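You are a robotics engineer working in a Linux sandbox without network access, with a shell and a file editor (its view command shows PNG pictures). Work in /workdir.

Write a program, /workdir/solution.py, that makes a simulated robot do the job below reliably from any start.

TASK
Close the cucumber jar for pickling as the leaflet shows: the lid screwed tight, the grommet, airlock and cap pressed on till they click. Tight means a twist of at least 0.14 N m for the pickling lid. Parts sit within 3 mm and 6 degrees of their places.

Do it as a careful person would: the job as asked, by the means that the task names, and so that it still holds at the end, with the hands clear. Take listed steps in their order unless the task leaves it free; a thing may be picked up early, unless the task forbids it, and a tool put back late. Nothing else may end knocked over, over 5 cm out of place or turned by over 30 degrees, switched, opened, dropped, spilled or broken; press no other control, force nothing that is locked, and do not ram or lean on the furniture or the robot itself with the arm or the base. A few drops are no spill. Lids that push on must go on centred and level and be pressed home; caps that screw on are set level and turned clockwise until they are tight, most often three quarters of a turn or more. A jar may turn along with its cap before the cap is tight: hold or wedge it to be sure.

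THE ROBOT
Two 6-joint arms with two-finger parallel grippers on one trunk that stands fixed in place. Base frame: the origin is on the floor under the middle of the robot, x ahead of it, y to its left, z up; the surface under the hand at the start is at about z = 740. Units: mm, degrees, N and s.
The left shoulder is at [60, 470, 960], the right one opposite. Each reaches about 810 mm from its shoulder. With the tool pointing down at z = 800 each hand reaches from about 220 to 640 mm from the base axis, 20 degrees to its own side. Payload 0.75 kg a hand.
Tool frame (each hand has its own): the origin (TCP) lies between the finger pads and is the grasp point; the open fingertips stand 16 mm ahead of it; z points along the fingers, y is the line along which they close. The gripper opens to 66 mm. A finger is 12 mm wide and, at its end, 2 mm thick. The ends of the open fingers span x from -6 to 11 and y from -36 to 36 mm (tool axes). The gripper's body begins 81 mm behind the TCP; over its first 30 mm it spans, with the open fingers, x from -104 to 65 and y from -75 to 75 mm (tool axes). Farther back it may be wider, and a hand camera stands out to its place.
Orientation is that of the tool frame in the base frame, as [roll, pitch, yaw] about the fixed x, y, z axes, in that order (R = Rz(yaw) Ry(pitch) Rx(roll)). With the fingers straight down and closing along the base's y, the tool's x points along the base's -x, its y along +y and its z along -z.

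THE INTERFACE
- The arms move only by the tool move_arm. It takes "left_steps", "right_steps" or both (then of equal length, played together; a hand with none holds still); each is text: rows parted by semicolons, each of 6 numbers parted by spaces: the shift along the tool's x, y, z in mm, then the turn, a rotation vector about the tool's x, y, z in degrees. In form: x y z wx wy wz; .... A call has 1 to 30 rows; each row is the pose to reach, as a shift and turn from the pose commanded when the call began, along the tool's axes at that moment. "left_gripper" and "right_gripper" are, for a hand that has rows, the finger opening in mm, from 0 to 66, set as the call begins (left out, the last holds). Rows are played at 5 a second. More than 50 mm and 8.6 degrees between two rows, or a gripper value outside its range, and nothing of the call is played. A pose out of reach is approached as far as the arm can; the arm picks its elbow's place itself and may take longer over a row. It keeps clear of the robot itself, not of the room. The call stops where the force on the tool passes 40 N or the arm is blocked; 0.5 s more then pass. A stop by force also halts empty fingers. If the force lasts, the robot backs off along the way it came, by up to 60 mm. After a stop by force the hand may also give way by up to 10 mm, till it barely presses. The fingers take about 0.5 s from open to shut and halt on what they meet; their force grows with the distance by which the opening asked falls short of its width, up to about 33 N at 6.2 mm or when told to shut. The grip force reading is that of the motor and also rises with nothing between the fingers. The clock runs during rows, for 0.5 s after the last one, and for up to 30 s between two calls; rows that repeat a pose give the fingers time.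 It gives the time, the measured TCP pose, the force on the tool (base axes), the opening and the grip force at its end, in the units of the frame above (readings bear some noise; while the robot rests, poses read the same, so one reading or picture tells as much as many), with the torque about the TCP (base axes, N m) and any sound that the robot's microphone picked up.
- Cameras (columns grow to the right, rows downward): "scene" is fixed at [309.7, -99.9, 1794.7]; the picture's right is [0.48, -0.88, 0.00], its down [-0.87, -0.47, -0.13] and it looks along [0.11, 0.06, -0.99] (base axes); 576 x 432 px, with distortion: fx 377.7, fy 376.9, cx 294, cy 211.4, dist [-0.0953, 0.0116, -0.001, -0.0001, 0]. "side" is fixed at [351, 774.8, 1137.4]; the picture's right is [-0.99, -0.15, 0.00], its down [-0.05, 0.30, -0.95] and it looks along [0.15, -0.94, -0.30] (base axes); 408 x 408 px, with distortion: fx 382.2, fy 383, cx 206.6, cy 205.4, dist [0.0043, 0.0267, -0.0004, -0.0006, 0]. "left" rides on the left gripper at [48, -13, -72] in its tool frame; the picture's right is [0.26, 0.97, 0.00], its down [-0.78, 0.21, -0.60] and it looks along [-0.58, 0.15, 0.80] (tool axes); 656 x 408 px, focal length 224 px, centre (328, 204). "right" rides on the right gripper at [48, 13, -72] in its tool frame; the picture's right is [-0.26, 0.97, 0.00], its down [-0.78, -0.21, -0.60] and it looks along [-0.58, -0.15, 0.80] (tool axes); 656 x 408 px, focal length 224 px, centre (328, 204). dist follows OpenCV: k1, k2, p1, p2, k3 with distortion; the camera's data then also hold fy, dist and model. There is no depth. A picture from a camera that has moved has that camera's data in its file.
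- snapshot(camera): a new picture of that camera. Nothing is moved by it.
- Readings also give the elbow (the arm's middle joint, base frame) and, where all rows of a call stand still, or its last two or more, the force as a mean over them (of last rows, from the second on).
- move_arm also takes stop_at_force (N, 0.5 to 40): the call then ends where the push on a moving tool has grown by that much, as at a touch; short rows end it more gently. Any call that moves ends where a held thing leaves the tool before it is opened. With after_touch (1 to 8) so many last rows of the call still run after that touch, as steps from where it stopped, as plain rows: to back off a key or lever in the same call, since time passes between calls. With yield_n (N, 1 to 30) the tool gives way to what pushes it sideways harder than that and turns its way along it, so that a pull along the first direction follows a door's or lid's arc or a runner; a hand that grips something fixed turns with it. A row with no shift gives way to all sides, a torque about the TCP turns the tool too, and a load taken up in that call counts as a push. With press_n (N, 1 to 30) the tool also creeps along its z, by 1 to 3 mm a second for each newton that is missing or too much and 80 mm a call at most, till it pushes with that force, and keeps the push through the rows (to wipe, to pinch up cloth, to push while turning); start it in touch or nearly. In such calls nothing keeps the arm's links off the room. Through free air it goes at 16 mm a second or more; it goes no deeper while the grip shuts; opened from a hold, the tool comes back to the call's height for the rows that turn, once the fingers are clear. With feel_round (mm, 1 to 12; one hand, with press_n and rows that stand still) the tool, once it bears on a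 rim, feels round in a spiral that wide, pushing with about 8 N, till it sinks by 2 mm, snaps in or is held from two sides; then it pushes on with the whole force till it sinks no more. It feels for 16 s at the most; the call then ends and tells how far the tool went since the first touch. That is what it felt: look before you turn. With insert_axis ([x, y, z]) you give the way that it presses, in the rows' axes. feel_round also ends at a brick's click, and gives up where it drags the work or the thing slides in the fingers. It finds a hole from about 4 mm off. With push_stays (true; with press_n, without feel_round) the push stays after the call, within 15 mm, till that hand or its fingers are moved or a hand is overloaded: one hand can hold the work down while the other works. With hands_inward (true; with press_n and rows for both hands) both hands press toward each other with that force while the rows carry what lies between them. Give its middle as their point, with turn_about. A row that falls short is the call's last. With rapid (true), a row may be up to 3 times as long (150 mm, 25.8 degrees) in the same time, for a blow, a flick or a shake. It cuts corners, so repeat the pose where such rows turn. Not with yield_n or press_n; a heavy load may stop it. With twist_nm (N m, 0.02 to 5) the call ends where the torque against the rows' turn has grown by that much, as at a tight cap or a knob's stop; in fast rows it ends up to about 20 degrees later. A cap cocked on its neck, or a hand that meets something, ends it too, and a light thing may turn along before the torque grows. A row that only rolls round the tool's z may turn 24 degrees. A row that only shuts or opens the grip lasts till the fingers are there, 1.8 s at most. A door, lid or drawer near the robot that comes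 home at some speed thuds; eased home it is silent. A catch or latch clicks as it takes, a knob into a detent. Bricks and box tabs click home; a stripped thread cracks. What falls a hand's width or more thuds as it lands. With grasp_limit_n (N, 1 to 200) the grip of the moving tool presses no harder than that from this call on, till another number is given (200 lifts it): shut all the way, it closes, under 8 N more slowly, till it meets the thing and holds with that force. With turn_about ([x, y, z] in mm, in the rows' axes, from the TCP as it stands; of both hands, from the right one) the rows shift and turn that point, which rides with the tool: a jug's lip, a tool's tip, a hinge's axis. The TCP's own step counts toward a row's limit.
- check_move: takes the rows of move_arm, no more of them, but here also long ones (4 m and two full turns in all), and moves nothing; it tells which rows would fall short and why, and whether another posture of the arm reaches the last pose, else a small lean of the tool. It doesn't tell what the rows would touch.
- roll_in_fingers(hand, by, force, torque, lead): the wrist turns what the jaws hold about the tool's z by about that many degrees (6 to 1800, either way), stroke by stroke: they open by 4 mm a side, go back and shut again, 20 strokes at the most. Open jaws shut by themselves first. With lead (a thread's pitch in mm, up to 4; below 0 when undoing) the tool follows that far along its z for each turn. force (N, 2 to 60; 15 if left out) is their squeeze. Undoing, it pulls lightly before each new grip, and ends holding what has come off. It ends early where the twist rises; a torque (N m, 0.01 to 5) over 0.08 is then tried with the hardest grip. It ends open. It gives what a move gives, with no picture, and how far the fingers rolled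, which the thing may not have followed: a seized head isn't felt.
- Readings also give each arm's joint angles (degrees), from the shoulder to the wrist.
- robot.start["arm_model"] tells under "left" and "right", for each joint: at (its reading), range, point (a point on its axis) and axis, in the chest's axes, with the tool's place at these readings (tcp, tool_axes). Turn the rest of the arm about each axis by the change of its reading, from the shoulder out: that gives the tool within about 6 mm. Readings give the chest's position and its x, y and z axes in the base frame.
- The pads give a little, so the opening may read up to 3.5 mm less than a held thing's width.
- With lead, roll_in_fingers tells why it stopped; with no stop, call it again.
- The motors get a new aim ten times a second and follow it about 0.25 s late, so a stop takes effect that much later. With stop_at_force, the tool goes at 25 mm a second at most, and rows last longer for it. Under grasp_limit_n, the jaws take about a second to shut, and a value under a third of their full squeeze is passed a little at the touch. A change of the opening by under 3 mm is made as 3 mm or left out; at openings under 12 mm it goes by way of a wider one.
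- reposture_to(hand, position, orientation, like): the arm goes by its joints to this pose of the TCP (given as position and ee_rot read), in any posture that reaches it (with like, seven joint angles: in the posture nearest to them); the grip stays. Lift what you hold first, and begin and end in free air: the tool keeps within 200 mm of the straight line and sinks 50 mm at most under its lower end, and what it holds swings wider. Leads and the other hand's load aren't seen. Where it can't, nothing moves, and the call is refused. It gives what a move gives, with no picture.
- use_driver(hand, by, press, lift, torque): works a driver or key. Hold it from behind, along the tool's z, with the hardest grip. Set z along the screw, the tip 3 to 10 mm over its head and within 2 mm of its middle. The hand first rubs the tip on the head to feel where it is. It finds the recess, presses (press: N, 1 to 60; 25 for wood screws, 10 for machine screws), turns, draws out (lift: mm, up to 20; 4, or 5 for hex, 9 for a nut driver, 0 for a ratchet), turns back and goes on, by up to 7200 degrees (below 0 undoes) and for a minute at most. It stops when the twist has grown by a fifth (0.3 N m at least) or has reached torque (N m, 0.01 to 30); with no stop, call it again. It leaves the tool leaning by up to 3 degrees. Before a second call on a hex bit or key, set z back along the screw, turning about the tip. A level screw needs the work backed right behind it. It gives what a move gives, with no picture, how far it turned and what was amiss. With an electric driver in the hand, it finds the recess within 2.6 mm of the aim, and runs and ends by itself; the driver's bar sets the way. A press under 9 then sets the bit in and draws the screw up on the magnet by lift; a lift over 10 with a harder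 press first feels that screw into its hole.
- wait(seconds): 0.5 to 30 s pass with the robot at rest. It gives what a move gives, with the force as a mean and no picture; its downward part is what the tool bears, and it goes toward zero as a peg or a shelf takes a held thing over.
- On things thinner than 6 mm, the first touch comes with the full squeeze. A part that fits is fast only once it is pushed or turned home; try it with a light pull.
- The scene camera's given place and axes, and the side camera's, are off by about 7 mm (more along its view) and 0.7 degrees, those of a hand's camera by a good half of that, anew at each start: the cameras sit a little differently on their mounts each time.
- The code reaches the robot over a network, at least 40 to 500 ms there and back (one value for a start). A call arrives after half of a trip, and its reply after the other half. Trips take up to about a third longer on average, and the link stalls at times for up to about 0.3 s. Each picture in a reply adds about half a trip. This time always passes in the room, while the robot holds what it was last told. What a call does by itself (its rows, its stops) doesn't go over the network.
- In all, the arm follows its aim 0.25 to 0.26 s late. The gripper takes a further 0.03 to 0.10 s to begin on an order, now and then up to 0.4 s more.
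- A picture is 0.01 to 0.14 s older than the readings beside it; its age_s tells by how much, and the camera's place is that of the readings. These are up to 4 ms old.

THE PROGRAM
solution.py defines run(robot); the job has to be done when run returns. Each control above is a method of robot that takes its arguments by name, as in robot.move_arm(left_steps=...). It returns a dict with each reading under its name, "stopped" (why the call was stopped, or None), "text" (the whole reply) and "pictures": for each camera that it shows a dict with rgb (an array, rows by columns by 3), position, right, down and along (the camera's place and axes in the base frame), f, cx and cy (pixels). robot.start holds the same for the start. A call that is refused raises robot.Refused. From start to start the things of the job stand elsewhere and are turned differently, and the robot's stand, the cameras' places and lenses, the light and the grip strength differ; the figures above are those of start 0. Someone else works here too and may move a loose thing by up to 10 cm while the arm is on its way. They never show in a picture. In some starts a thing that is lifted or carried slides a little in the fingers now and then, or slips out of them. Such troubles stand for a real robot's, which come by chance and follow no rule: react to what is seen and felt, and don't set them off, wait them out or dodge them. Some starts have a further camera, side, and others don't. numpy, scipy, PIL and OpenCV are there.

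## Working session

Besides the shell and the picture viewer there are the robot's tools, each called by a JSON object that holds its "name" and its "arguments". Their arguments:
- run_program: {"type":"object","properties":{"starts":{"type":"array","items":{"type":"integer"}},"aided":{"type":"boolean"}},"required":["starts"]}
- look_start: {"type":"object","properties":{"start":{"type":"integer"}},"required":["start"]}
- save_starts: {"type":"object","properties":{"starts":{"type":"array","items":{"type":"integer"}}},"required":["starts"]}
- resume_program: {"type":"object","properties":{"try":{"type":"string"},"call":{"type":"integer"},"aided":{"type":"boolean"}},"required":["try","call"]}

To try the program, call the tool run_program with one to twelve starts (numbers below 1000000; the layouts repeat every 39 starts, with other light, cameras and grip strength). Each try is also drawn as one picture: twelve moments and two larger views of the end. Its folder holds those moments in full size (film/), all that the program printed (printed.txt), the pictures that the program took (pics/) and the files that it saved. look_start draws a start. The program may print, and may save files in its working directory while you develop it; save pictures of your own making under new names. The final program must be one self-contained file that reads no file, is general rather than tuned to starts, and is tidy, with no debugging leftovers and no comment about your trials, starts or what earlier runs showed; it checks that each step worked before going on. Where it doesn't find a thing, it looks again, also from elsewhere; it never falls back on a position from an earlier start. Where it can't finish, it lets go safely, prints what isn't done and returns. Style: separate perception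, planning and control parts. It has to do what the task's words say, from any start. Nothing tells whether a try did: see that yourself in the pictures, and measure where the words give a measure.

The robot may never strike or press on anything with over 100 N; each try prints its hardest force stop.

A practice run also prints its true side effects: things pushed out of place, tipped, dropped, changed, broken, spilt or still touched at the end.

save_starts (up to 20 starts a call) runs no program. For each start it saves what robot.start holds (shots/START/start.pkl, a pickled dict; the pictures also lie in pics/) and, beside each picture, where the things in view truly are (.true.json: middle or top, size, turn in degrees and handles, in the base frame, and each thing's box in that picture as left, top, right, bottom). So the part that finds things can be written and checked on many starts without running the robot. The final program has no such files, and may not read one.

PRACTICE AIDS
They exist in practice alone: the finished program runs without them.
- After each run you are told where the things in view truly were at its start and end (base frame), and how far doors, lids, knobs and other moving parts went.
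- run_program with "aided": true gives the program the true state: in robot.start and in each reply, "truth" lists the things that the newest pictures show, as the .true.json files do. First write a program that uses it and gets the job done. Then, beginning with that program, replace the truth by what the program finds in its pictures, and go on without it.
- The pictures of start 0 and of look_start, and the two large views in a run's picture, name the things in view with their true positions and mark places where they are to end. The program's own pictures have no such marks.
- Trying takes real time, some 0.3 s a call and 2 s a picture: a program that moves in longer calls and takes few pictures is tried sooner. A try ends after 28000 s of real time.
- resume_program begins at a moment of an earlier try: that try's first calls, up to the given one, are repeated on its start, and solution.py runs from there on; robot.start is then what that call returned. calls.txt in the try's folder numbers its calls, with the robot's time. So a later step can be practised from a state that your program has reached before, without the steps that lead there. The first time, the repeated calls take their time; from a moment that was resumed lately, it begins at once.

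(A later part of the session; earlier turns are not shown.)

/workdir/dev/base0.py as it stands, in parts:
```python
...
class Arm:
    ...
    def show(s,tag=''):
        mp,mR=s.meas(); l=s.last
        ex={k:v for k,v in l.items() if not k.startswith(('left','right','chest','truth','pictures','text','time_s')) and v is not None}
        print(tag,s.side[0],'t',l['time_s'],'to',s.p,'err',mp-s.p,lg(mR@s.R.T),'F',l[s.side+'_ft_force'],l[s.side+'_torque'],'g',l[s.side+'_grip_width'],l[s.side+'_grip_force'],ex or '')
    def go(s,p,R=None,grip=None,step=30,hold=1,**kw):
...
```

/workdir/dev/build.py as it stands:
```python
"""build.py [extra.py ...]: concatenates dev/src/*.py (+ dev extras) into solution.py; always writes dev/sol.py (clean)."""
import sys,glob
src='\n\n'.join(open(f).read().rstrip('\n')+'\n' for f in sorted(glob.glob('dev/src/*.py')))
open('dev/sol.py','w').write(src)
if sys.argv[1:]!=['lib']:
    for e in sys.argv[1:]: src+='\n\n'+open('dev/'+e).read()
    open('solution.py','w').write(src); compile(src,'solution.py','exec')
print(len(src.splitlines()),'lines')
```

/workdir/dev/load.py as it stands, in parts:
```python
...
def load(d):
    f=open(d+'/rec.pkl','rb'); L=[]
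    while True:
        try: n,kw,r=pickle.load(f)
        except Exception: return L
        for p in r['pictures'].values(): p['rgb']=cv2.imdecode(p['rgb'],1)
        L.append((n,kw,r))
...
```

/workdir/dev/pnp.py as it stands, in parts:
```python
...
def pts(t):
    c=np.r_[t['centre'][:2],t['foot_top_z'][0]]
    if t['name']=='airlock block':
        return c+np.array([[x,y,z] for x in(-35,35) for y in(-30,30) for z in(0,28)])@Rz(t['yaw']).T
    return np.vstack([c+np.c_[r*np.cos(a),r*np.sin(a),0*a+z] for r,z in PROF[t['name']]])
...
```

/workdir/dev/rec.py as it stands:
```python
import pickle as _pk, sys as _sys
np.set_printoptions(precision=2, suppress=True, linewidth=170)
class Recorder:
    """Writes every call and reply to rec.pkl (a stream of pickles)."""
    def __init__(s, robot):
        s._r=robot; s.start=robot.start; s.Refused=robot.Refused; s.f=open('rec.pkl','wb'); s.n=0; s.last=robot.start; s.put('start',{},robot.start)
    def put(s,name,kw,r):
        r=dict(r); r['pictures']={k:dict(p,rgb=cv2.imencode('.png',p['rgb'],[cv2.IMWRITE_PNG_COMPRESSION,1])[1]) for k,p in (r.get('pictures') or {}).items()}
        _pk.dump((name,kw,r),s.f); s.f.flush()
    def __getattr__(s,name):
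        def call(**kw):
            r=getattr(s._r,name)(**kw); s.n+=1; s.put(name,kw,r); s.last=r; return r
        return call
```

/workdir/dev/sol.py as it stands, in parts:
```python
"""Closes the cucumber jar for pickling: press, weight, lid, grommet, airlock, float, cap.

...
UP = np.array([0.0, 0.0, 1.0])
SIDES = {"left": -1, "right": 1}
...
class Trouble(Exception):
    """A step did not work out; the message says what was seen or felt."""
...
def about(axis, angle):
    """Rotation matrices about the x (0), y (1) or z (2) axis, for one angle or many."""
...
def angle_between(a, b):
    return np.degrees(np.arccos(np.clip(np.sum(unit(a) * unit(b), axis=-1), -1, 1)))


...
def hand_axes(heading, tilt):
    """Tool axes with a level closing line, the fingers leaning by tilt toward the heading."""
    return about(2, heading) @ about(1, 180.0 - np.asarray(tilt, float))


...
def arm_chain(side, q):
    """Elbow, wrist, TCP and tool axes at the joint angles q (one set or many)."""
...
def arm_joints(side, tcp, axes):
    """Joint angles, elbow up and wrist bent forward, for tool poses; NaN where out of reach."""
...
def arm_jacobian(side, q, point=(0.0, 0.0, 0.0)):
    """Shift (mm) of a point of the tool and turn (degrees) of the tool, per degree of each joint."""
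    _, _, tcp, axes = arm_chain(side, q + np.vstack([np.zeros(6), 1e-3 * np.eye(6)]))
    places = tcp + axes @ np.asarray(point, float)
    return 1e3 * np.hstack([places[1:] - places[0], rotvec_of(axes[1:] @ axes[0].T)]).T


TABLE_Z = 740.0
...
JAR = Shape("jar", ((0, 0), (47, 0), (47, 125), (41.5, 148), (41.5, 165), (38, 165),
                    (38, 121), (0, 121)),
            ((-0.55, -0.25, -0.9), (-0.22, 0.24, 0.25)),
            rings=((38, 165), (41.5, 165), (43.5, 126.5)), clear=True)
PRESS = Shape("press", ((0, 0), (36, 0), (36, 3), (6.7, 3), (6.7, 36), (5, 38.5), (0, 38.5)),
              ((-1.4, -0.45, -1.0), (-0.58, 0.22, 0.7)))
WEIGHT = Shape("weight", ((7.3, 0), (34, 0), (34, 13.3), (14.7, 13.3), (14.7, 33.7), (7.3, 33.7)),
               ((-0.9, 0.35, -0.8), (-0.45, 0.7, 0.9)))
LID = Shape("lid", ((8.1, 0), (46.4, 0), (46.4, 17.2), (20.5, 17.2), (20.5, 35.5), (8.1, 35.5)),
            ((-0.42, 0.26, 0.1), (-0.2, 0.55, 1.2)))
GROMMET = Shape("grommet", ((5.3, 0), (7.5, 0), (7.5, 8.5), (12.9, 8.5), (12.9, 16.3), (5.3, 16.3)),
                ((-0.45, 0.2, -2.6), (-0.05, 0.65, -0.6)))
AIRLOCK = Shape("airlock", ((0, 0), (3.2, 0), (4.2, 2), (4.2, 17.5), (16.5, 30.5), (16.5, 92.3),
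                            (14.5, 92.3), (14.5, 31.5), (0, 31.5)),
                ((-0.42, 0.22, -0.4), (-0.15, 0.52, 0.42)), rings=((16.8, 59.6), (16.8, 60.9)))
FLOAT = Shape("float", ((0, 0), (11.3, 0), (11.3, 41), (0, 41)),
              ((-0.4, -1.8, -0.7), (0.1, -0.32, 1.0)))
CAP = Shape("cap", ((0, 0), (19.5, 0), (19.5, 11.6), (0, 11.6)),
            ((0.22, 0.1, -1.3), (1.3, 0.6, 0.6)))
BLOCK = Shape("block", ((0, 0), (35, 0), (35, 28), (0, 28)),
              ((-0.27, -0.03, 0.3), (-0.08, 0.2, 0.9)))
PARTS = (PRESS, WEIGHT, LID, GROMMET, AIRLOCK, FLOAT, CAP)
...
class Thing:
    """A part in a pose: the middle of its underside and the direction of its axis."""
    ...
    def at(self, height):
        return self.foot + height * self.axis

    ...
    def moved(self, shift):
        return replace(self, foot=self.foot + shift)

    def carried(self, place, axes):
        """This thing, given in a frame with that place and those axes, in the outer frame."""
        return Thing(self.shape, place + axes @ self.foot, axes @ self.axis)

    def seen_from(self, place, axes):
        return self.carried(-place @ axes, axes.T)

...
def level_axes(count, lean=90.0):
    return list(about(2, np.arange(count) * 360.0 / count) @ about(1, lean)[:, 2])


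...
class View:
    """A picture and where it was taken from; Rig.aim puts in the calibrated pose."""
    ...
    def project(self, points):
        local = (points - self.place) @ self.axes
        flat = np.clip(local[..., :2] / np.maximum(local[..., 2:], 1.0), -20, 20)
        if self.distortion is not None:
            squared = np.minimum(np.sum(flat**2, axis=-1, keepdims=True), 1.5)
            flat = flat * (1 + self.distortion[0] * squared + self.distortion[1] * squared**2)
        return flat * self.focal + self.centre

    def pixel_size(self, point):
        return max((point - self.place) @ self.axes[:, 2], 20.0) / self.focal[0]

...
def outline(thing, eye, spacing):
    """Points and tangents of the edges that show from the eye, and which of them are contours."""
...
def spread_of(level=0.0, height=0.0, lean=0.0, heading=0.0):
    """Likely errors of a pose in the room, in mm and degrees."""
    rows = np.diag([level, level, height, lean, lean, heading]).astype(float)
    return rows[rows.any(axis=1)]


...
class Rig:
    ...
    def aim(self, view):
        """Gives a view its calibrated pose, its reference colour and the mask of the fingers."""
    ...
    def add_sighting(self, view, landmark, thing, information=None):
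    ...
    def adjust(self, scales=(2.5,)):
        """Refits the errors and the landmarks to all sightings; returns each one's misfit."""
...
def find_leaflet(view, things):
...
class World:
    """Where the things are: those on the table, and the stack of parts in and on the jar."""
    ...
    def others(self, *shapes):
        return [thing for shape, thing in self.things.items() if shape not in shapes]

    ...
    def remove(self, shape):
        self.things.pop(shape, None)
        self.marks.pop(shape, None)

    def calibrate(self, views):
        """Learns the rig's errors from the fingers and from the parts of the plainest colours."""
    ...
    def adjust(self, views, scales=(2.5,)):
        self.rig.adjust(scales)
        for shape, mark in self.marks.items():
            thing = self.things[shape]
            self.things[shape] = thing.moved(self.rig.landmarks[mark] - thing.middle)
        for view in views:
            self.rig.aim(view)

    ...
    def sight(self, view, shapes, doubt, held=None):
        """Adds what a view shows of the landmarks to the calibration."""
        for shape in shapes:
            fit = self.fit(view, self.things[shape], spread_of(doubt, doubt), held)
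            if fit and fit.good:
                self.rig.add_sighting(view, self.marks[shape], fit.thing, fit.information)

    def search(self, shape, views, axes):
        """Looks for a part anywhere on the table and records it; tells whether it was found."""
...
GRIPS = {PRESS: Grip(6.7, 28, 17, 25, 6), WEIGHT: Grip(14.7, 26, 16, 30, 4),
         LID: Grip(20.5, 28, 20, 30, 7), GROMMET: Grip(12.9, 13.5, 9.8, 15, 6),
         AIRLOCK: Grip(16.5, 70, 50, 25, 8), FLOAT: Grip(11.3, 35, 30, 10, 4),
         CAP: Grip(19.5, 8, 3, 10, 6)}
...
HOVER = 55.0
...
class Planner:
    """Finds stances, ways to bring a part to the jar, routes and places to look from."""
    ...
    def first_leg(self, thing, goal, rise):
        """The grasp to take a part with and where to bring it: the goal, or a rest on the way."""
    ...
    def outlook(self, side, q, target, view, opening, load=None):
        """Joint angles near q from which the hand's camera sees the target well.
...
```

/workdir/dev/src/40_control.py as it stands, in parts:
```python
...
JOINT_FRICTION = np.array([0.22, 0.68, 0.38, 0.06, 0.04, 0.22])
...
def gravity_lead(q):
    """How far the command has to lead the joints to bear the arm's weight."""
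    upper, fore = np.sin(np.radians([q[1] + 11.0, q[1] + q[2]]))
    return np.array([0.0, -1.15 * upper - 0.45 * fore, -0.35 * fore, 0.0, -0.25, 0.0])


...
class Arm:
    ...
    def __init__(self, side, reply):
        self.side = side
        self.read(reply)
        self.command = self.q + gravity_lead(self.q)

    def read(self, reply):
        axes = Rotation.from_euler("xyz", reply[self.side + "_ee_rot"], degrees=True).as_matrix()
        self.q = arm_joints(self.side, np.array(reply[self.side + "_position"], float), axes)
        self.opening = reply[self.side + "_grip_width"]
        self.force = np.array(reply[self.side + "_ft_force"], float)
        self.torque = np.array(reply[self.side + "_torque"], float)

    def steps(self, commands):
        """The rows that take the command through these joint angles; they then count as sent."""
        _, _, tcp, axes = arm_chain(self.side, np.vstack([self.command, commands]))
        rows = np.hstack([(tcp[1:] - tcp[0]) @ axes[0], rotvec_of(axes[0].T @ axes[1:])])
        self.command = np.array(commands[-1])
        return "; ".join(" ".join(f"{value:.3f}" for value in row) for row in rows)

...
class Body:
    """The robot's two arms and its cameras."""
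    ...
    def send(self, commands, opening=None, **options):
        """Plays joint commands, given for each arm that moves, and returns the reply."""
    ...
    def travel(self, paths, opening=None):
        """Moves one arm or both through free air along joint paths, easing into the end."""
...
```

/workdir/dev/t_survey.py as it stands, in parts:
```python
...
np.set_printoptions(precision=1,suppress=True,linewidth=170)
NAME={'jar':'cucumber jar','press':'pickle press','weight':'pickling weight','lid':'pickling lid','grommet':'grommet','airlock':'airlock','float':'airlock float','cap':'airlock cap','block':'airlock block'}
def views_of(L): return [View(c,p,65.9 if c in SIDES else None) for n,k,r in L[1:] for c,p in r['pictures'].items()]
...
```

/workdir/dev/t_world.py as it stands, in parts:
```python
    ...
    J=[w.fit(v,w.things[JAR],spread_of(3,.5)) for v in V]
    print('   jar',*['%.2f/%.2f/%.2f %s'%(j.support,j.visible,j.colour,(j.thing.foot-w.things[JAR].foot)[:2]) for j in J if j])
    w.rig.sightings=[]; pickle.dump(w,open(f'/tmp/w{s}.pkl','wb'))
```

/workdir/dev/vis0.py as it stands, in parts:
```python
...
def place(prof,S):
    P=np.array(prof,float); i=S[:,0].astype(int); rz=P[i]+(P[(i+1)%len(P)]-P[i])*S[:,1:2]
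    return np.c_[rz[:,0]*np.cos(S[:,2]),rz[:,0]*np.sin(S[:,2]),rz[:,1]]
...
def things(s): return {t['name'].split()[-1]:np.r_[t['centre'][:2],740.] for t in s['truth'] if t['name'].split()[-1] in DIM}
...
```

```bash
cd /workdir
cat >> dev/src/40_control.py <<'E'

    def shift(self, side, change, rows=2, **options):
        """Changes the command by some joint angles, evenly over the rows."""
        arm = self.arms[side]
        return self.send({side: arm.command + np.outer(np.arange(1, rows + 1) / rows, change)}, **options)

    def grip(self, side, opening, **options):
        return self.shift(side, np.zeros(6), 3, opening=opening, **options)

    def miss(self, side, goal, point):
        """How far a point of the tool is from where it would be at the goal's joint angles."""
        _, _, tcp, axes = arm_chain(side, np.array([goal, self.arms[side].q]))
        return np.subtract(*(tcp + axes @ point))

    def settle(self, side, goal, point, level=0.5, height=1.5, tries=5):
        """Corrects a point of the tool toward its goal; small errors are left to the wrist."""
        arm = self.arms[side]
        for _ in range(tries):
            miss = self.miss(side, goal, point)
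            if np.linalg.norm(miss[:2]) < level and abs(miss[2]) < height:
                return True
            slope = arm_jacobian(side, arm.q, point)
            weights = np.array([5 / level, 5 / level, 5 / height, 1, 1, 0.3])
            wanted = np.r_[miss, slope[3:] @ (goal - arm.q)] * weights
            best = None
            for joints in ([3, 4], [1, 3, 4], [2, 3, 4], [0, 3, 4], [1, 2, 3, 4], [0, 1, 2, 3, 4, 5]):
                change = np.zeros(6)
                system = np.vstack([slope[:, joints] * weights[:, None], np.eye(len(joints))])
                change[joints] = np.linalg.lstsq(system, np.r_[wanted, np.zeros(len(joints))], rcond=None)[0]
                cost = np.linalg.norm(wanted - weights * (slope @ change)) + 3 * len(joints)
                if best is None or cost < best[0]:
                    best = cost, change
            change = best[1]
            self.shift(side, change + (np.abs(change) > 0.03) * JOINT_FRICTION * (np.sign(change) - arm.drag))
        return False

    def picture(self, camera):
        opening = self.arms[camera].opening if camera in SIDES else None
        return View(camera, self.robot.snapshot(camera=camera)["pictures"][camera], opening)
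E
python3 - <<'E'
p='/workdir/dev/src/40_control.py'; s=open(p).read()
s=s.replace("""        self.command = self.q + gravity_lead(self.q)
""","""        self.command = self.q + gravity_lead(self.q)
        self.drag = np.zeros(6)    # how far each joint's friction is taken up, from -1 to 1
""")
s=s.replace("""        self.command = np.array(commands[-1])
""","""        for change in np.diff(np.vstack([self.command, commands]), axis=0):
            self.drag = np.clip(self.drag + change / JOINT_FRICTION, -1, 1)
        self.command = np.array(commands[-1])
""")
open(p,'w').write(s)
E
cat > dev/src/50_job.py <<'E'
# =============================================================================================
# The job
# =============================================================================================

# Poses of the left hand for the first look round: TCP, heading, tilt and sideways lean.
SURVEY = (((260, 200, 1060), 0, -5, 0), ((430, 190, 1050), 25, -12, -14),
          ((440, 300, 1040), 10, -6, 14), ((380, 400, 1050), 85, 12, 10),
          ((290, 300, 1070), 55, -15, -14))
PARKED = ((300, 540, 1110), 10, 0, 0)


@dataclass(frozen=True)
class Seat:
    """Where a part goes: the height of its underside over the jar's, and where it enters."""
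    height: float
    entry: float


SEATS = {PRESS: Seat(121, 165), WEIGHT: Seat(124, 165), LID: Seat(151, 165), GROMMET: Seat(178, 186.5),
         AIRLOCK: Seat(177, 194.5), FLOAT: Seat(240, 269), CAP: Seat(260, 269)}


def posture(side, tcp, heading, tilt, lean):
    s = SIDES[side]
    return arm_joints(side, np.array(tcp) * [1.0, -s, 1.0], hand_axes(s * heading, tilt) @ about(0, s * lean))


class Job:
    def __init__(self, robot):
        self.body, self.world = Body(robot), World()
        self.planner, self.rig = Planner(self.world), self.world.rig
        self.views = {}            # the newest view of each camera
        self.load = None           # the part in the working hand, in its tool frame
        self.working = None

    def view(self, camera):
        self.views[camera] = self.rig.aim(self.body.picture(camera))
        return self.views[camera]

    def survey(self):
        views = []
        for pose in SURVEY + (PARKED,):
            self.body.travel({side: [posture(side, *pose)] for side in SIDES})
            views += [self.body.picture(camera) for camera in (["scene"] if pose is PARKED else SIDES)]
        self.views = {view.camera: view for view in views}
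        self.world.calibrate(views)
        for shape in (JAR, BLOCK) + PARTS:
            if shape not in self.world.things:
                self.world.search(shape, views, level_axes(24)[:12] if shape is AIRLOCK else [UP])
        self.world.leaflet = find_leaflet(self.views["scene"], self.world.others())

    def go(self, side, q, opening=None):
        if self.working not in (None, side):
            self.go(self.working, posture(self.working, *PARKED))
        self.working, arm = side, self.body.arms[side]
        route = self.planner.route(side, arm.q, q, max(opening or 0, arm.opening), self.load)
        self.body.travel({side: route}, opening)

    def tool(self):
        return self.rig.tool(self.working, self.body.arms[self.working].q)

    def slide(self, stance, thing, start, end):
        """Moves the tool straight up or down between two heights over its stance on a thing."""
        rises = np.linspace(start, end, int(abs(end - start) / 20) + 2)[1:]
        self.body.travel({stance.side: list(self.planner.joints(stance, thing, rises))})

    def measure(self, shape, view):
        """Finds a part at rest anew in a close view, which also refines the calibration."""
        world, known = self.world, self.world.things[shape]
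        lying = abs(known.axis[2]) < 0.95
        fit = world.fit(view, known, spread_of(4, 1, 0, 4 * lying), self.load)
        if not (fit and fit.good):
            return False
        near = [other for other in world.marks if other is not shape]
        world.sight(view, near, 1.5, self.load)
        if shape in world.marks and np.linalg.norm(fit.thing.foot - known.foot) < 3:
            self.rig.add_sighting(view, world.marks[shape], fit.thing, fit.information)
        world.adjust([view])
        fit = world.fit(view, world.things[shape] if shape in world.marks else fit.thing,
                        spread_of(3, 0.5, 0, 3 * lying), self.load)
        world.things[shape] = fit.thing
        return fit.good

    def look_at(self, shape, side, q, opening=None):
        arm = self.body.arms[side]
        spot = self.planner.outlook(side, q, self.world.things[shape], self.views[side], opening or arm.opening, self.load)
        if np.abs(spot - arm.q).max() > 1.5 or side != self.working:
            self.go(side, spot, opening)
        return self.measure(shape, self.view(side))

    def measure_load(self, view):
        tcp, axes = self.tool()
        spread = np.diag([2.0, 0.4, 2.0, 0.5, 2.0, 0.5]) @ block_diag(axes.T, axes.T)
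        fit = fit_outline(view, self.load.carried(tcp, axes), spread)
        if fit.good:
            self.load = fit.thing.seen_from(tcp, axes)
        return fit.good

    def pick(self, stance):
        shape, side = stance.held.shape, stance.side
        grip, arm = GRIPS[shape], self.body.arms[side]
        if not self.look_at(shape, side, self.planner.joints(stance, self.world.things[shape], HOVER), grip.opening):
            raise Trouble(f"the {shape.name} is not where it was")
        thing = self.world.things[shape]
        hover = self.planner.joints(stance, thing, HOVER)
        if np.abs(hover - arm.q).max() > 2:
            self.go(side, hover)
        self.slide(stance, thing, HOVER, 0)
        self.body.settle(side, self.planner.joints(stance, thing), stance.held.at(grip.height), 1.0, 1.0)
        self.body.grip(side, 0, grasp_limit_n=grip.force)
        self.load = thing.seen_from(*self.tool())
        self.load = self.load.moved([0, -self.load.at(grip.height)[1], 0])
        self.world.remove(shape)
        self.slide(stance, thing, 0, HOVER)
        self.measure_load(self.view(side))

    def release(self, stance, thing, rise):
        self.body.grip(stance.side, GRIPS[thing.shape].opening)
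        self.load = None
        self.world.put(thing)
        self.slide(stance, thing, 0, rise)

    def set_down(self, rest):
        side = self.working
        stance = self.planner.stance(side, self.load, rest)
        self.go(side, self.planner.joints(stance, rest, HOVER))
        self.slide(stance, rest, HOVER, -2)
        self.release(stance, rest, HOVER)

    def goal(self, shape):
        anchor = self.world.things[LID if LID in self.world.stack else JAR]
        return Thing(shape, np.r_[anchor.foot[:2], TABLE_Z + SEATS[shape].height])

    def rise(self, shape):
        return SEATS[shape].entry - SEATS[shape].height + 22

    def fetch(self, shape):
        """Takes a part in such a way that it can be put in its place."""
        while True:
            goal = self.goal(shape)
            stance, rest = self.planner.first_leg(self.world.things[shape], goal, self.rise(shape))
            self.pick(stance)
            if rest is goal:
                return
            self.set_down(rest)

    def bring(self, shape):
        """Carries the part in hand to just over its place."""
        side, rise = self.working, self.rise(shape)
        stance = self.planner.stance(side, self.load, self.goal(shape), rise)
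        self.look_at(LID if LID in self.world.stack else JAR, side, self.planner.joints(stance, self.goal(shape), rise))
        self.measure_load(self.views[side])
        stance, goal = replace(stance, held=self.load), self.goal(shape)
        self.go(side, self.planner.joints(stance, goal, rise))
        self.slide(stance, goal, rise, rise - 17)
        self.body.settle(side, self.planner.joints(stance, goal, rise - 17), self.load.foot, 0.5, 2.5)
        return stance, goal
E
cat > dev/dbg.py <<'E'
import os as _os, time as _time, traceback as _tb
NAME={'jar':'cucumber jar','press':'pickle press','weight':'pickling weight','lid':'pickling lid','grommet':'grommet','airlock':'airlock','float':'airlock float','cap':'airlock cap','block':'airlock block'}
DBG=dict(t=0,pic=0,ims={},robot=None)
def log(*a): print('%3d %5.1f'%(DBG['robot'].n,DBG['t']),*a,file=DBG['f'],flush=True)
def _wrap(cls,name,after=None,before=None):
    f=getattr(cls,name)
    def g(*a,**k):
        if before: before(*a,**k)
        r=f(*a,**k)
        if after: after(r,*a,**k)
        return r
    setattr(cls,name,g)
def tilt_of(h): return np.degrees(np.arctan2(-h.axis[0],-h.axis[2]))
def _sent(r,b,commands,opening=None,**k):
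    DBG['t']=r['time_s']; side=list(commands)[0]; a=b.arms[side]; p=arm_chain(side,a.q)[2]; c=arm_chain(side,a.command-gravity_lead(a.q))[2]
    ex={k:v for k,v in r.items() if not k.startswith(('left','right','chest','truth','pictures','text','time_s')) and v is not None}
    log('  mv',side[0],len(commands[side]),'p',p.round(1),'lead',(c-p).round(1),'F',a.force,a.torque,'g',a.opening,r[side+'_grip_force'],{k:v for k,v in k.items() if not k.endswith(('steps','gripper'))} or '',ex or '')
_wrap(Body,'send',_sent)
_wrap(Body,'miss',lambda r,*a:log('    miss',r))
_fit=fit_outline
def fit_outline(view,guess,spread,cover=()):
    f=_fit(view,guess,spread,cover)
    if getattr(view,'n',0) and view.pixel_size(guess.middle)<1.0:
        d=f.thing.foot-guess.foot
        if _sys._getframe(2).f_code.co_name!='sight': log('    fit p%d'%view.n,guess.shape.name,'%.2f/%.2f/%.2f'%(f.support,f.visible,f.colour),'d',d.round(1),'%.1f deg'%angle_between(f.thing.axis,guess.axis),'foot',f.thing.foot.round(1),'' if f.good else 'BAD')
        im=DBG['ims'].setdefault(view.n,{}); im[guess.shape.name]=(view.project(outline(f.thing,view.place,4*view.pixel_size(guess.middle))[0]),f.good)
        out=np.clip(255*(view.image/255)**.8,0,255).astype(np.uint8)[:,:,::-1].copy()
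        for uv,good in im.values():
            for x,y in np.round(uv).astype(int):
                if 0<=x<out.shape[1] and 0<=y<out.shape[0]: out[y,x]=(255,0,255) if good else (0,0,255)
        cv2.putText(out,str(view.n),(3,14),0,.5,(255,255,0),1); cv2.imwrite('p%03d.png'%view.n,out)
    return f
def _pic(v,b,c):
    if DBG.get('on'): v.n=DBG['robot'].n; cv2.imwrite('p%03d.png'%v.n,np.clip(v.image,0,255).astype(np.uint8)[:,:,::-1])
_wrap(Body,'picture',_pic)
_wrap(Job,'survey',lambda *a:DBG.update(on=1))
_wrap(Job,'pick',lambda r,j,s:log('held',j.load.foot-s.held.foot,j.load.axis),lambda j,s:log('PICK',s.held.shape.name,s.side,'tilt %.0f head %.0f cost %.1f'%(tilt_of(s.held),s.heading,s.cost),j.world.things[s.held.shape].middle))
def truth(*names):
    T=DBG['robot'].snapshot(camera='scene').get('truth') or []
    log('TRUTH',*['%s %s %s yaw %s tilt %s |'%(n,t['centre'],t['foot_top_z'],t['yaw'],t['tilt']) for n in names for t in T if t['name']==NAME[n]])
class _P(_pk.Pickler):
    def persistent_id(s,o):
        if isinstance(o,Shape): return o.name
        if isinstance(o,Recorder): return 'ROBOT'
    def reducer_override(s,o):
        if isinstance(o,type) and globals().get(o.__name__) is o and o.__module__==Job.__module__: return eval,('__import__("builtins")._G["%s"]'%o.__name__,)
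        if isinstance(o,View): return _pk.copyreg._reconstructor if 0 else __import__('copyreg')._reconstructor,(View,object,None),{**o.__dict__,'image':np.zeros(o.image.shape[:2]+(0,),np.uint8),'free':None,'cache':{}}
        return NotImplemented
class _U(_pk.Unpickler):
    def persistent_load(s,n): return DBG['robot'] if n=='ROBOT' else globals()[n.upper()]
__import__('builtins')._G=globals()
def checkpoint(job,tag,extra=None):
    n=DBG['robot'].n; log('CHECKPOINT',tag,'call',n)
    with open('ck_%s.pkl'%tag,'wb') as f: _P(f).dump((job,extra,n))
def restore(path):
    job,extra,DBG['robot'].n=_U(open('/workdir/runs/'+path+'.pkl','rb')).load(); DBG['on']=1; return job,extra
def begin(robot):
    DBG['f']=open('log.txt','w'); DBG['robot']=Recorder(robot); return DBG['robot']
E
cat > dev/exp.py <<'E'
def steps(j,stance,goal,rises,**k):
    side=stance.side; a=j.body.arms[side]; prev=rises[0]
    for r in rises[1:]:
        j.body.shift(side,j.planner.joints(stance,goal,r)-j.planner.joints(stance,goal,prev),max(2,int(abs(r-prev)/5)),**k); prev=r
        log('   cmd rise',r,'foot',(j.load.carried(*j.tool()).foot-goal.foot).round(1))
def run(robot):
    j=Job(begin(robot)); j.survey(); checkpoint(j,'survey')
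    for sh in (PRESS,WEIGHT):
        j.fetch(sh); st,goal=j.bring(sh); checkpoint(j,sh.name,(st,goal)); r=j.rise(sh)-17
        steps(j,st,goal,[r,r-5,r-10,r-15,20,10,5,2,0,-2,-4,-6]); truth('jar',sh.name)
        j.release(st,goal,j.rise(sh)+10); j.world.stack.append(sh); j.look_at(sh,st.side,j.body.arms[st.side].q); truth('jar','press',sh.name)
    j.fetch(LID); st,goal=j.bring(LID); checkpoint(j,'lid',(st,goal))
E
python3 dev/build.py rec.py dbg.py exp.py
```

```text
1455 lines
```

{"name": "run_program", "arguments": {"starts": [16], "aided": true}}

```text
start 16: the program ran to its end; ended at 175 s after 104 calls; force stops 0; side effects: pk lid is still touched; picture: runs/012_start16/film.png
truly, at the start (base frame, mm): cucumber jar middle [238.0, -20.0, 822.0], turned 137.0 degrees; pickle press middle [307.0, -182.0, 759.0], turned 17.0 degrees; pickling weight middle [377.0, 169.0, 757.0], turned 86.0 degrees; airlock float middle [513.0, -253.0, 761.0], turned -60.0 degrees; pickling lid middle [494.0, -98.0, 758.0], turned -114.0 degrees; grommet middle [203.0, -198.0, 748.0], turned 81.0 degrees; airlock middle [340.0, -434.0, 757.0], turned -130.0 degrees; airlock cap middle [366.0, -334.0, 746.0], turned 67.0 degrees; airlock block middle [400.0, -250.0, 754.0], turned -90.0 degrees; pickling leaflet middle [696.0, -96.0, 873.0], turned -89.0 degrees
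truly, at the end (base frame, mm): cucumber jar middle [238.0, -20.0, 823.0], turned 137.0 degrees; pickle press middle [239.0, -22.0, 881.0], turned 37.0 degrees; pickling weight middle [239.0, -23.0, 883.0], turned 66.0 degrees; airlock float middle [513.0, -253.0, 761.0], turned -60.0 degrees; pickling lid middle [239.0, -19.0, 930.0], turned -84.0 degrees; grommet middle [203.0, -198.0, 748.0], turned 81.0 degrees; airlock middle [340.0, -434.0, 757.0], turned -130.0 degrees; airlock cap middle [366.0, -334.0, 746.0], turned 67.0 degrees; airlock block middle [400.0, -250.0, 754.0], turned -90.0 degrees
```

```bash
cd /workdir; cut -c1-190 runs/012_start16/log.txt | sed -n '7,200p' | sed 's/  */ /g'
```

```text
 17 23.8 CHECKPOINT survey call 17
 17 23.8 PICK press right tilt 0 head 50 cost 0.5 [ 304.38 -179.49 759.25]
 18 33.6 mv r 14 p [ 310.7 -151.5 834.3] lead [-0.7 0.9 -3.8] F [-0.5 -0.8 0.8] [-0.02 0.03 -0.02] g 25.9 0.1 
 19 33.6 fit p19 press 0.95/1.00/0.94 d [-0.5 -0.8 -0. ] 0.0 deg foot [ 303.9 -180.3 740. ] 
 19 33.6 fit p19 press 0.95/1.00/0.94 d [-0.1 -0.2 0.1] 0.0 deg foot [ 304.2 -179.9 740.1] 
 20 36.2 mv r 3 p [ 306.5 -174.7 827.3] lead [ 2.9 -2. 3.2] F [ 2.9 3.9 -0.5] [-0.02 0.02 -0.08] g 25.9 0.0 
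 21 37.9 mv r 3 p [ 305.3 -175.6 776.5] lead [ 0.3 -3.8 -6.4] F [0.4 1. 2. ] [-0.08 0.01 0. ] g 25.9 0.1 
 21 37.9 miss [ 2.94 -0.48 -0.9 ]
 22 39.3 mv r 2 p [ 306.2 -176.1 774.5] lead [ 2.2 -3.8 -5.3] F [-0.2 0. 1.4] [-0.03 0.02 -0.09] g 25.9 0.0 
 22 39.3 miss [1.99 0.05 1.1 ]
 23 40.8 mv r 2 p [ 309.3 -175.5 775.7] lead [ 4.4 -0.1 -2.8] F [-2.6 -2.4 0.8] [ 0.05 -0.02 0.02] g 25.9 0.1 
 23 40.8 miss [-1.24 -0.49 -0.1 ]
 24 42.2 mv r 2 p [ 309.2 -174.5 775.9] lead [ 3.1 -1.4 -3.1] F [-1.7 -2. 1. ] [-0.01 -0.03 0.03] g 25.9 0.0 
 24 42.2 miss [-1.09 -1.52 -0.3 ]
 25 43.6 mv r 2 p [ 308.3 -175.5 775.8] lead [ 3. -1.8 -3. ] F [-1.2 -0.7 0.8] [-0.03 -0.03 0.04] g 25.9 0.0 
 25 43.6 miss [-0.15 -0.49 -0.21]
 26 45.7 mv r 3 p [ 308.8 -175.6 775.8] lead [ 2.4 -1.7 -3. ] F [-1. -1.3 1.5] [-0.01 -0.04 0. ] g 12.6 23.8 {'grasp_limit_n': 25} 
 27 47.5 mv r 4 p [ 306.6 -176.4 830.6] lead [5.3 2.7 6. ] F [-0.3 -0.3 -2.3] [ 0.04 -0.01 0.01] g 12.6 23.8 
 28 47.5 fit p28 press 0.95/0.49/0.93 d [ 0. 0.3 -0.1] 0.1 deg foot [ 300.7 -179.5 795. ] 
 28 47.5 held [0.2 0.41 0.25] [ 0. -0.01 -1. ]
 29 51.8 mv r 12 p [166.5 40.7 990.9] lead [-0.6 -0.1 -2.8] F [-1.1 -6.4 -2.7] [0.07 0.01 0.05] g 12.6 24.5 
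 30 51.8 fit p30 jar 0.79/0.78/0.78 d [-0.5 -0.4 -0.7] 0.0 deg foot [234. -18.3 739.3] 
 30 51.8 fit p30 jar 0.80/0.78/0.78 d [ 0. 0.2 -0.2] 0.0 deg foot [234.1 -18.1 739.1] 
 30 51.8 fit p30 press 0.93/0.50/0.93 d [0.2 0.5 0. ] 0.2 deg foot [160.7 34.3 955.5] 
 31 54.9 mv r 4 p [239.2 -10.6 957.2] lead [ 1.1 -2.5 5.2] F [1.5 6.2 0.3] [ 0.01 0.07 -0.06] g 12.6 24.1 
 32 56.4 mv r 2 p [239. -11.7 946.1] lead [ 1.6 -3.1 2. ] F [2.3 4.2 0.1] [-0.04 0.02 0. ] g 12.6 24.3 
 32 56.4 miss [ 1.37 -1.41 -0.62]
 33 58.1 mv r 2 p [239.9 -14.6 943.4] lead [ 2. -1.8 4.9] F [ 1.4 3.7 -0.8] [ 0.05 0.02 -0.02] g 12.6 24.1 
 33 58.1 miss [0.23 1.76 2.06]
 34 59.5 mv r 2 p [239.7 -12.3 946.9] lead [3.2 0.7 7.4] F [-0.2 -0.2 -1.2] [ 0.07 -0.01 -0.03] g 12.6 24.6 
 34 59.5 miss [ 0.47 -0.81 -1.42]
 35 61.0 mv r 2 p [240.1 -12.3 947.8] lead [ 3.5 -0.2 6.6] F [ 0.1 2. -1.5] [ 0. 0.09 -0.07] g 12.6 24.1 
 35 61.0 miss [ 0.05 -0.87 -2.32]
 36 62.5 mv r 2 p [241.3 -13.7 945.2] lead [ 1.3 -2.4 2.9] F [ 1.4 3.9 -0.6] [-0.02 0.02 -0.02] g 12.6 23.9 
 36 62.5 miss [-1.44 0.68 0.26]
 37 63.9 mv r 2 p [240.1 -14.3 942.6] lead [ 0.9 -1. 5.4] F [1.5 5. 0. ] [-0.04 0.01 -0.05] g 12.6 24.2 
 37 63.9 CHECKPOINT press call 37
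 38 65.3 mv r 2 p [240.2 -13.7 940.5] lead [ 0.8 -1.6 2.5] F [ 1.9 4.7 -0.2] [-0.02 -0.01 -0.02] g 12.6 24.5 
 38 65.3 cmd rise 44 foot [ 0.2 -0.5 43.9]
 39 66.7 mv r 2 p [240.6 -13.3 938.4] lead [ 0.4 -2. -0.4] F [0.5 2.9 1.2] [-0.03 -0.02 0.01] g 12.6 24.1 
 39 66.7 cmd rise 39 foot [ 0.7 0. 41.8]
 40 68.1 mv r 2 p [239.8 -14.2 934.2] lead [ 1.1 -1.1 -1.1] F [1.5 3.9 1.1] [-0.03 0. -0.02] g 12.6 24.3 
 40 68.1 cmd rise 34 foot [-0.1 -0.8 37.6]
 41 69.6 mv r 2 p [239.2 -12.8 927.3] lead [ 1.6 -2.5 -8.2] F [0.1 0.6 1.6] [-0.08 0. 0.01] g 12.6 23.8 
 41 69.6 cmd rise 20 foot [-0.6 0.9 30.7]
 42 71.1 mv r 2 p [239.3 -12.5 915.8] lead [ 1.4 -2.7 -6.7] F [-0.8 0.5 1.4] [-0.03 0.03 -0.04] g 12.6 24.0 
 42 71.1 cmd rise 10 foot [-0.4 1.2 19.2]
 43 72.6 mv r 2 p [239.5 -12.5 911.4] lead [ 1.2 -2.7 -7.3] F [-0.1 -0.5 1.2] [ 0. 0.05 -0.05] g 12.6 24.4 
 43 72.6 cmd rise 5 foot [-0.1 1.4 14.8]
 44 74.1 mv r 2 p [239.1 -13.4 908.5] lead [ 1.5 -1.8 -7.4] F [0.4 1.1 0.9] [-0.02 0.03 -0.01] g 12.6 24.1 
 44 74.1 cmd rise 2 foot [-0.5 0.4 11.9]
 45 75.5 mv r 2 p [239.1 -13. 907.1] lead [ 1.5 -2.2 -8. ] F [0.2 0.1 1.2] [ 0. 0.07 -0.01] g 12.6 23.6 
 45 75.5 cmd rise 0 foot [-0.5 0.8 10.5]
 46 77.0 mv r 2 p [239.3 -12.9 905. ] lead [ 1.3 -2.3 -7.9] F [0.9 0.1 0.9] [-0.03 0.08 0.04] g 12.6 24.5 
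 46 77.0 cmd rise -2 foot [-0.2 1. 8.4]
 47 78.5 mv r 2 p [239.3 -12.8 901. ] lead [ 1.3 -2.3 -5.9] F [-0.6 -1.1 0.2] [-0.04 0.02 0.01] g 12.6 24.6 
 47 78.5 cmd rise -4 foot [-0.3 0.9 4.4]
 48 79.9 mv r 2 p [239.4 -12.7 899.4] lead [ 1.2 -2.4 -6.3] F [0.6 0.7 1.4] [-0.07 0.04 0.02] g 12.6 24.6 
 48 79.9 cmd rise -6 foot [-0.1 1.1 2.8]
 49 79.9 TRUTH jar [238.0, -20.0, 822.0] [740.0, 905.0] yaw 137.0 tilt 0 | press [238.0, -20.0, 884.0] [863.0, 904.0] yaw 36.0 tilt 1 |
 50 82.6 mv r 3 p [239.4 -13. 897.9] lead [ 1.2 -2.1 -4.8] F [ 0.4 -0.1 1. ] [-0.03 0.07 0.01] g 25.5 0.1 
 51 84.6 mv r 4 p [239.7 -13.4 969.9] lead [ 1.1 1.4 10. ] F [-0.4 -0.1 -2.9] [ 0.06 -0.01 -0.02] g 25.5 0.1 
 52 84.6 fit p52 press 0.96/0.97/0.73 d [-0.4 0.6 0. ] 0.0 deg foot [233.7 -17.6 861. ] 
 52 84.6 fit p52 press 0.96/0.97/0.73 d [ 0.1 -0.1 0. ] 0.0 deg foot [233.8 -17.7 861. ] 
 53 84.6 TRUTH jar [238.0, -20.0, 823.0] [740.0, 905.0] yaw 137.0 tilt 0 | press [238.0, -20.0, 881.0] [862.0, 901.0] yaw 36.0 tilt 0 | press [238.0, -20.0, 881.0] [862.0, 901.0] yaw 36.0 t
 53 84.6 PICK weight left tilt 0 head 310 cost 1.0 [372.93 171.89 756.85]
 54 90.7 mv r 16 p [ 304.1 -538.4 1110.2] lead [-4.1 -1.6 -0.3] F [3.7 0.1 2.1] [ 0. -0.05 -0.07] g 25.5 0.1 
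 55 94.5 mv l 14 p [379.6 165.9 835.9] lead [-1.3 -2.3 -6.6] F [-0.3 -0.6 2.7] [0.02 0.06 0. ] g 37.0 0.0 
 56 94.5 fit p56 weight 0.90/0.97/0.95 d [-0.7 0.6 -0.5] 0.0 deg foot [372.3 172.5 739.5] 
 56 94.5 fit p56 weight 0.90/0.97/0.95 d [-0. 0.1 -0.3] 0.0 deg foot [372.8 172.1 739.7] 
 57 97.1 mv l 3 p [377.1 168.2 773. ] lead [-2.4 -1.1 -5.3] F [0.3 0.4 1.4] [0.02 0. 0.07] g 37.0 0.0 
 57 97.1 miss [ 0.48 -3.85 0.84]
 58 98.6 mv l 2 p [378. 163.1 773.2] lead [ 1. -3.4 -1.8] F [-2. 2.3 1.5] [0.03 0.03 0.01] g 37.0 0.0 
 58 98.6 miss [-0.36 1.39 0.66]
 59 100.0 mv l 2 p [378.2 164.1 773.4] lead [ 0.5 -2.7 -2. ] F [-3. 2.6 1. ] [-0.04 -0.01 0.05] g 37.0 0.1 
 59 100.0 miss [-0.56 0.33 0.45]
 60 101.7 mv l 3 p [378.9 163.3 773.4] lead [-0.2 -1.9 -2. ] F [-0.3 1. 2.4] [ 0.01 0.17 -0.01] g 28.9 29.4 {'grasp_limit_n': 30} 
 61 103.6 mv l 4 p [377.2 167.2 824. ] lead [ 3.2 -5.5 11.6] F [-0.5 0.2 -3.9] [-0.06 -0.02 -0.02] g 28.9 28.8 
 62 103.6 fit p62 weight 0.90/0.66/0.97 d [ 0.8 -0.8 -0.1] 1.0 deg foot [371.8 176. 790.5] 
 62 103.6 held [ 0.74 0.32 -0.43] [ 0.01 -0. -1. ]
 63 107.2 mv l 8 p [336.5 23.2 989.6] lead [ 0.5 -2.1 0.7] F [-3.3 4.7 -3.4] [-0.03 -0.01 0.03] g 28.9 29.2 
 64 107.2 fit p64 jar 0.85/0.74/0.60 d [0.7 0.2 0. ] 0.0 deg foot [234.8 -17.9 739.1] 
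 64 107.2 fit p64 jar 0.84/0.74/0.59 d [-0.3 -0.1 0.1] 0.0 deg foot [234.5 -18. 739.2] 
 64 107.2 fit p64 weight 0.85/0.65/0.94 d [-0.5 0.3 -0. ] 0.4 deg foot [332.5 34.3 956.3] 
 65 110.1 mv l 5 p [236.7 -27.3 960.3] lead [ 0.5 -1.6 0.1] F [-0.3 3.3 -1. ] [-0.01 -0.04 -0.1 ] g 28.9 29.1 
 66 111.8 mv l 3 p [236.6 -28.2 940.7] lead [ 0.1 0.9 -5. ] F [ 0.1 -0.6 0.3] [ 0. 0.04 -0.01] g 28.9 29.1 
 66 111.8 miss [ 0.58 -0.55 2.66]
 67 113.2 mv l 2 p [236.9 -29. 942.3] lead [ 1.5 -1.2 -0.1] F [-1.8 6.6 -1.7] [-0.06 0.03 0.02] g 28.9 28.9 
 67 113.2 miss [ 0.39 -0.03 1.03]
 67 113.2 CHECKPOINT weight call 67
 68 114.7 mv l 2 p [237.9 -31. 941.9] lead [ 0.5 0.8 -4.7] F [ 1.2 -0.8 0.2] [0.04 0.03 0.02] g 28.9 28.9 
 68 114.7 cmd rise 41 foot [ 0.7 -2.2 44.5]
 69 116.1 mv l 2 p [237.6 -30.5 936.3] lead [ 0.8 0.3 -4.1] F [ 1.1 -1.2 -0.4] [0.02 0.04 0.01] g 28.9 29.2 
 69 116.1 cmd rise 36 foot [ 0.4 -1.8 38.9]
 70 117.5 mv l 2 p [237.8 -31. 932. ] lead [ 0.6 0.8 -4.8] F [-0.1 -0.6 -0.1] [ 0. 0.04 -0.01] g 28.9 29.4 
 70 117.5 cmd rise 31 foot [ 0.6 -2.3 34.6]
 71 118.9 mv l 2 p [237.9 -31.3 922.5] lead [ 0.5 1.1 -6.3] F [-0.8 -0.7 0.3] [ 0.06 -0.01 0.03] g 28.9 28.5 
 71 118.9 cmd rise 20 foot [ 0.8 -2.7 25.1]
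 72 120.3 mv l 2 p [238.1 -31.4 912.8] lead [ 0.3 1.2 -6.7] F [ 0.3 -0.6 -0.5] [ 0.03 0. -0.01] g 28.9 28.5 
 72 120.3 cmd rise 10 foot [ 1. -2.8 15.4]
 73 121.7 mv l 2 p [238.1 -31.6 906.5] lead [ 0.3 1.4 -5.4] F [-0.4 -0.7 -0.3] [ 0.05 -0.03 -0.01] g 28.9 28.8 
 73 121.7 cmd rise 5 foot [ 1. -3. 9.1]
 74 123.2 mv l 2 p [237.8 -31.1 902.3] lead [ 0.6 0.9 -4.2] F [ 0.6 -1.3 -0.5] [ 0.01 0.05 -0.03] g 28.9 28.8 
 74 123.2 cmd rise 2 foot [ 0.7 -2.5 4.9]
 75 124.7 mv l 2 p [238. -31. 900.7] lead [ 0.4 0.8 -4.6] F [ 0.2 -0.9 -0.1] [0.03 0. 0.02] g 28.9 28.6 
 75 124.7 cmd rise 0 foot [ 0.9 -2.5 3.3]
 76 126.2 mv l 2 p [238. -31.2 899.2] lead [ 0.4 1. -5.1] F [0.9 0.6 1.4] [0.03 0.02 0.03] g 28.9 28.7 
 76 126.2 cmd rise -2 foot [ 0.9 -2.7 1.7]
 77 127.7 mv l 2 p [238. -31.3 899. ] lead [ 0.4 1.1 -6.9] F [-0.3 0.9 5.1] [ 0. -0.02 0.03] g 28.9 29.2 
 77 127.7 cmd rise -4 foot [ 0.9 -2.8 1.5]
 78 129.1 mv l 2 p [238. -31.3 898.7] lead [ 0.4 1.1 -8.6] F [0.5 0.6 8.8] [0.09 0.01 0.02] g 28.9 29.4 
 78 129.1 cmd rise -6 foot [ 0.9 -2.8 1.2]
 79 129.1 TRUTH jar [238.0, -20.0, 823.0] [740.0, 905.0] yaw 137.0 tilt 0 | weight [240.0, -23.0, 883.0] [866.0, 900.0] yaw 65.0 tilt 0 |
 80 131.8 mv l 3 p [238.3 -31.1 896.4] lead [ 0.1 0.9 -6.3] F [-0.4 2.8 3.1] [ 0. -0.02 0.01] g 37.0 0.1 
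 81 133.6 mv l 4 p [236.3 -28.3 965.7] lead [ 1.3 -1.7 8.2] F [ 0.6 0.3 -1.1] [-0.03 0.01 -0.02] g 37.0 0.1 
 82 133.6 fit p82 weight 0.86/0.97/0.92 d [ 1.3 -2.7 1. ] 0.0 deg foot [235.8 -20.7 865. ] 
 82 133.6 fit p82 weight 0.86/0.97/0.92 d [-0. -0.1 0.1] 0.0 deg foot [235.7 -20.8 865. ] 
 83 133.6 TRUTH jar [238.0, -20.0, 823.0] [740.0, 905.0] yaw 137.0 tilt 0 | press [239.0, -22.0, 881.0] [862.0, 901.0] yaw 37.0 tilt 0 | weight [239.0, -23.0, 883.0] [866.0, 900.0] yaw 66.0 
 83 133.6 PICK lid right tilt 6 head 40 cost 0.9 [491.32 -95.05 757.75]
 84 140.2 mv l 18 p [ 303.3 539.3 1111. ] lead [-3.3 0.7 -1.1] F [2.3 0.3 2.3] [-0.01 -0.04 0.03] g 37.0 0.1 
 85 144.4 mv r 16 p [492.4 -94.2 838.5] lead [ 3.5 0.8 -5.1] F [-3.6 -4.5 -0.6] [-0.03 0.08 0.04] g 54.8 0.1 
 86 144.4 fit p86 lid 0.81/0.99/0.95 d [-0.6 0. 0.4] 0.0 deg foot [490.8 -95. 740.4] 
 86 144.4 fit p86 lid 0.81/0.99/0.95 d [-0.4 -0.1 0.3] 0.0 deg foot [490.8 -95.1 740.3] 
 87 147.2 mv r 4 p [494.6 -92.5 781.9] lead [ -2.8 -3.2 -11.8] F [0.3 0.4 1.4] [0.01 0.04 0.02] g 54.8 0.0 
 87 147.2 miss [ 0.15 -0.58 -3.29]
 88 148.6 mv r 2 p [494.6 -92.4 777.4] lead [ -2.7 -4. -10.6] F [1.2 1.5 1.1] [-0.02 0.07 0.02] g 54.8 0.0 
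 88 148.6 miss [ 0.13 -0.7 1.21]
 89 150.1 mv r 2 p [493. -95.1 776.4] lead [2.1 0.9 5.2] F [ 1.3 0.8 -0.3] [ 0.05 -0.06 -0.03] g 54.8 0.1 
 89 150.1 miss [1.81 2.13 2.19]
 90 151.5 mv r 2 p [493.3 -93.5 776.7] lead [3.5 1.7 7.2] F [-1.2 -0.7 -2.2] [-0.06 -0.01 -0.01] g 54.8 0.0 
 90 151.5 miss [1.47 0.44 1.91]
 91 152.9 mv r 2 p [494.9 -92.1 777.2] lead [3.5 0.5 8.7] F [ 4.1 3.9 -2.8] [-0.01 -0.01 0.03] g 54.8 0.1 
 91 152.9 miss [-0.24 -1.06 1.42]
 92 154.4 mv r 2 p [494.7 -93.3 778.4] lead [ 6.3 3.2 12.9] F [-0.2 0.5 -2.8] [ 0.06 -0.01 0.02] g 54.8 0.1 
 93 156.5 mv r 3 p [496.8 -91.9 781.5] lead [4.2 1.8 9.8] F [ 1.2 1.3 -0.5] [ 0.02 -0.01 0. ] g 40.3 29.1 {'grasp_limit_n': 30} 
 94 158.2 mv r 3 p [492.9 -94.4 829.8] lead [ 4.7 3.1 12.7] F [ 0.7 0.7 -3.1] [ 0.01 -0.05 0.03] g 40.3 29.0 
 95 158.2 fit p95 lid 0.83/0.74/0.97 d [0.7 0.8 1. ] 0.9 deg foot [486.5 -97.2 790. ] 
 95 158.2 held [1.96 0.36 1.47] [-0.1 -0. -0.99]
 96 163.1 mv r 15 p [ 142.1 64.9 1000. ] lead [-1.9 0.2 -9.2] F [-0.6 0.8 0.7] [-0.07 0.02 0.05] g 40.3 28.8 
 97 163.1 fit p97 jar 0.79/0.57/0.54 d [-0.2 0.4 -0.5] 0.0 deg foot [234.3 -17.6 738.7] 
 97 163.1 fit p97 jar 0.79/0.57/0.54 d [ 0. -0. -0.1] 0.0 deg foot [234.4 -17.6 738.7] 
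 97 163.1 fit p97 lid 0.76/0.75/0.88 d [ 0. 0.2 -2.7] 0.2 deg foot [136.3 57.9 957.2] 
 98 166.1 mv r 5 p [239.6 -9. 964.5] lead [ 1.1 -3.1 4.9] F [1.5 5.2 0. ] [ 0.05 -0.04 -0.02] g 40.3 29.4 
 99 167.6 mv r 2 p [239.3 -10.6 950.7] lead [ 1.7 -3.3 5. ] F [ 2. 4.3 -0.6] [-0.04 0.03 -0.05] g 40.3 28.9 
 99 167.6 miss [ 1.26 -1.4 1.88]
100 169.0 mv r 2 p [239.6 -11.9 951.5] lead [ 2.5 -3.7 6.5] F [ 1.9 5.6 -0.4] [ 0.01 -0.02 -0.07] g 40.3 29.4 
100 169.0 miss [ 0.96 -0.1 1.08]
101 170.5 mv r 2 p [241.2 -13.5 952. ] lead [ 1.8 -1.9 6.1] F [ 1.9 4.7 -0.1] [ 0.02 0.02 -0.02] g 40.3 28.7 
101 170.5 miss [-0.95 1.75 0.55]
102 171.9 mv r 2 p [240.6 -12.9 952. ] lead [ 1.3 -0.9 6.1] F [ 1.2 1.5 -1.4] [ 0.02 -0.01 -0.02] g 40.3 28.6 
102 171.9 miss [-0.21 1.11 0.55]
103 173.4 mv r 2 p [240.6 -12.9 952.3] lead [ 1.1 -0. 5.9] F [ 1.1 1.6 -1.1] [-0.06 -0.02 0. ] g 40.3 29.0 
103 173.4 miss [-0.16 1.02 0.26]
104 174.8 mv r 2 p [240.4 -10.7 952.5] lead [ 1.2 -1.4 5.8] F [ 2.4 4.7 -1.3] [-0.04 -0.02 -0.03] g 40.3 29.2 
104 174.8 CHECKPOINT lid call 104
```

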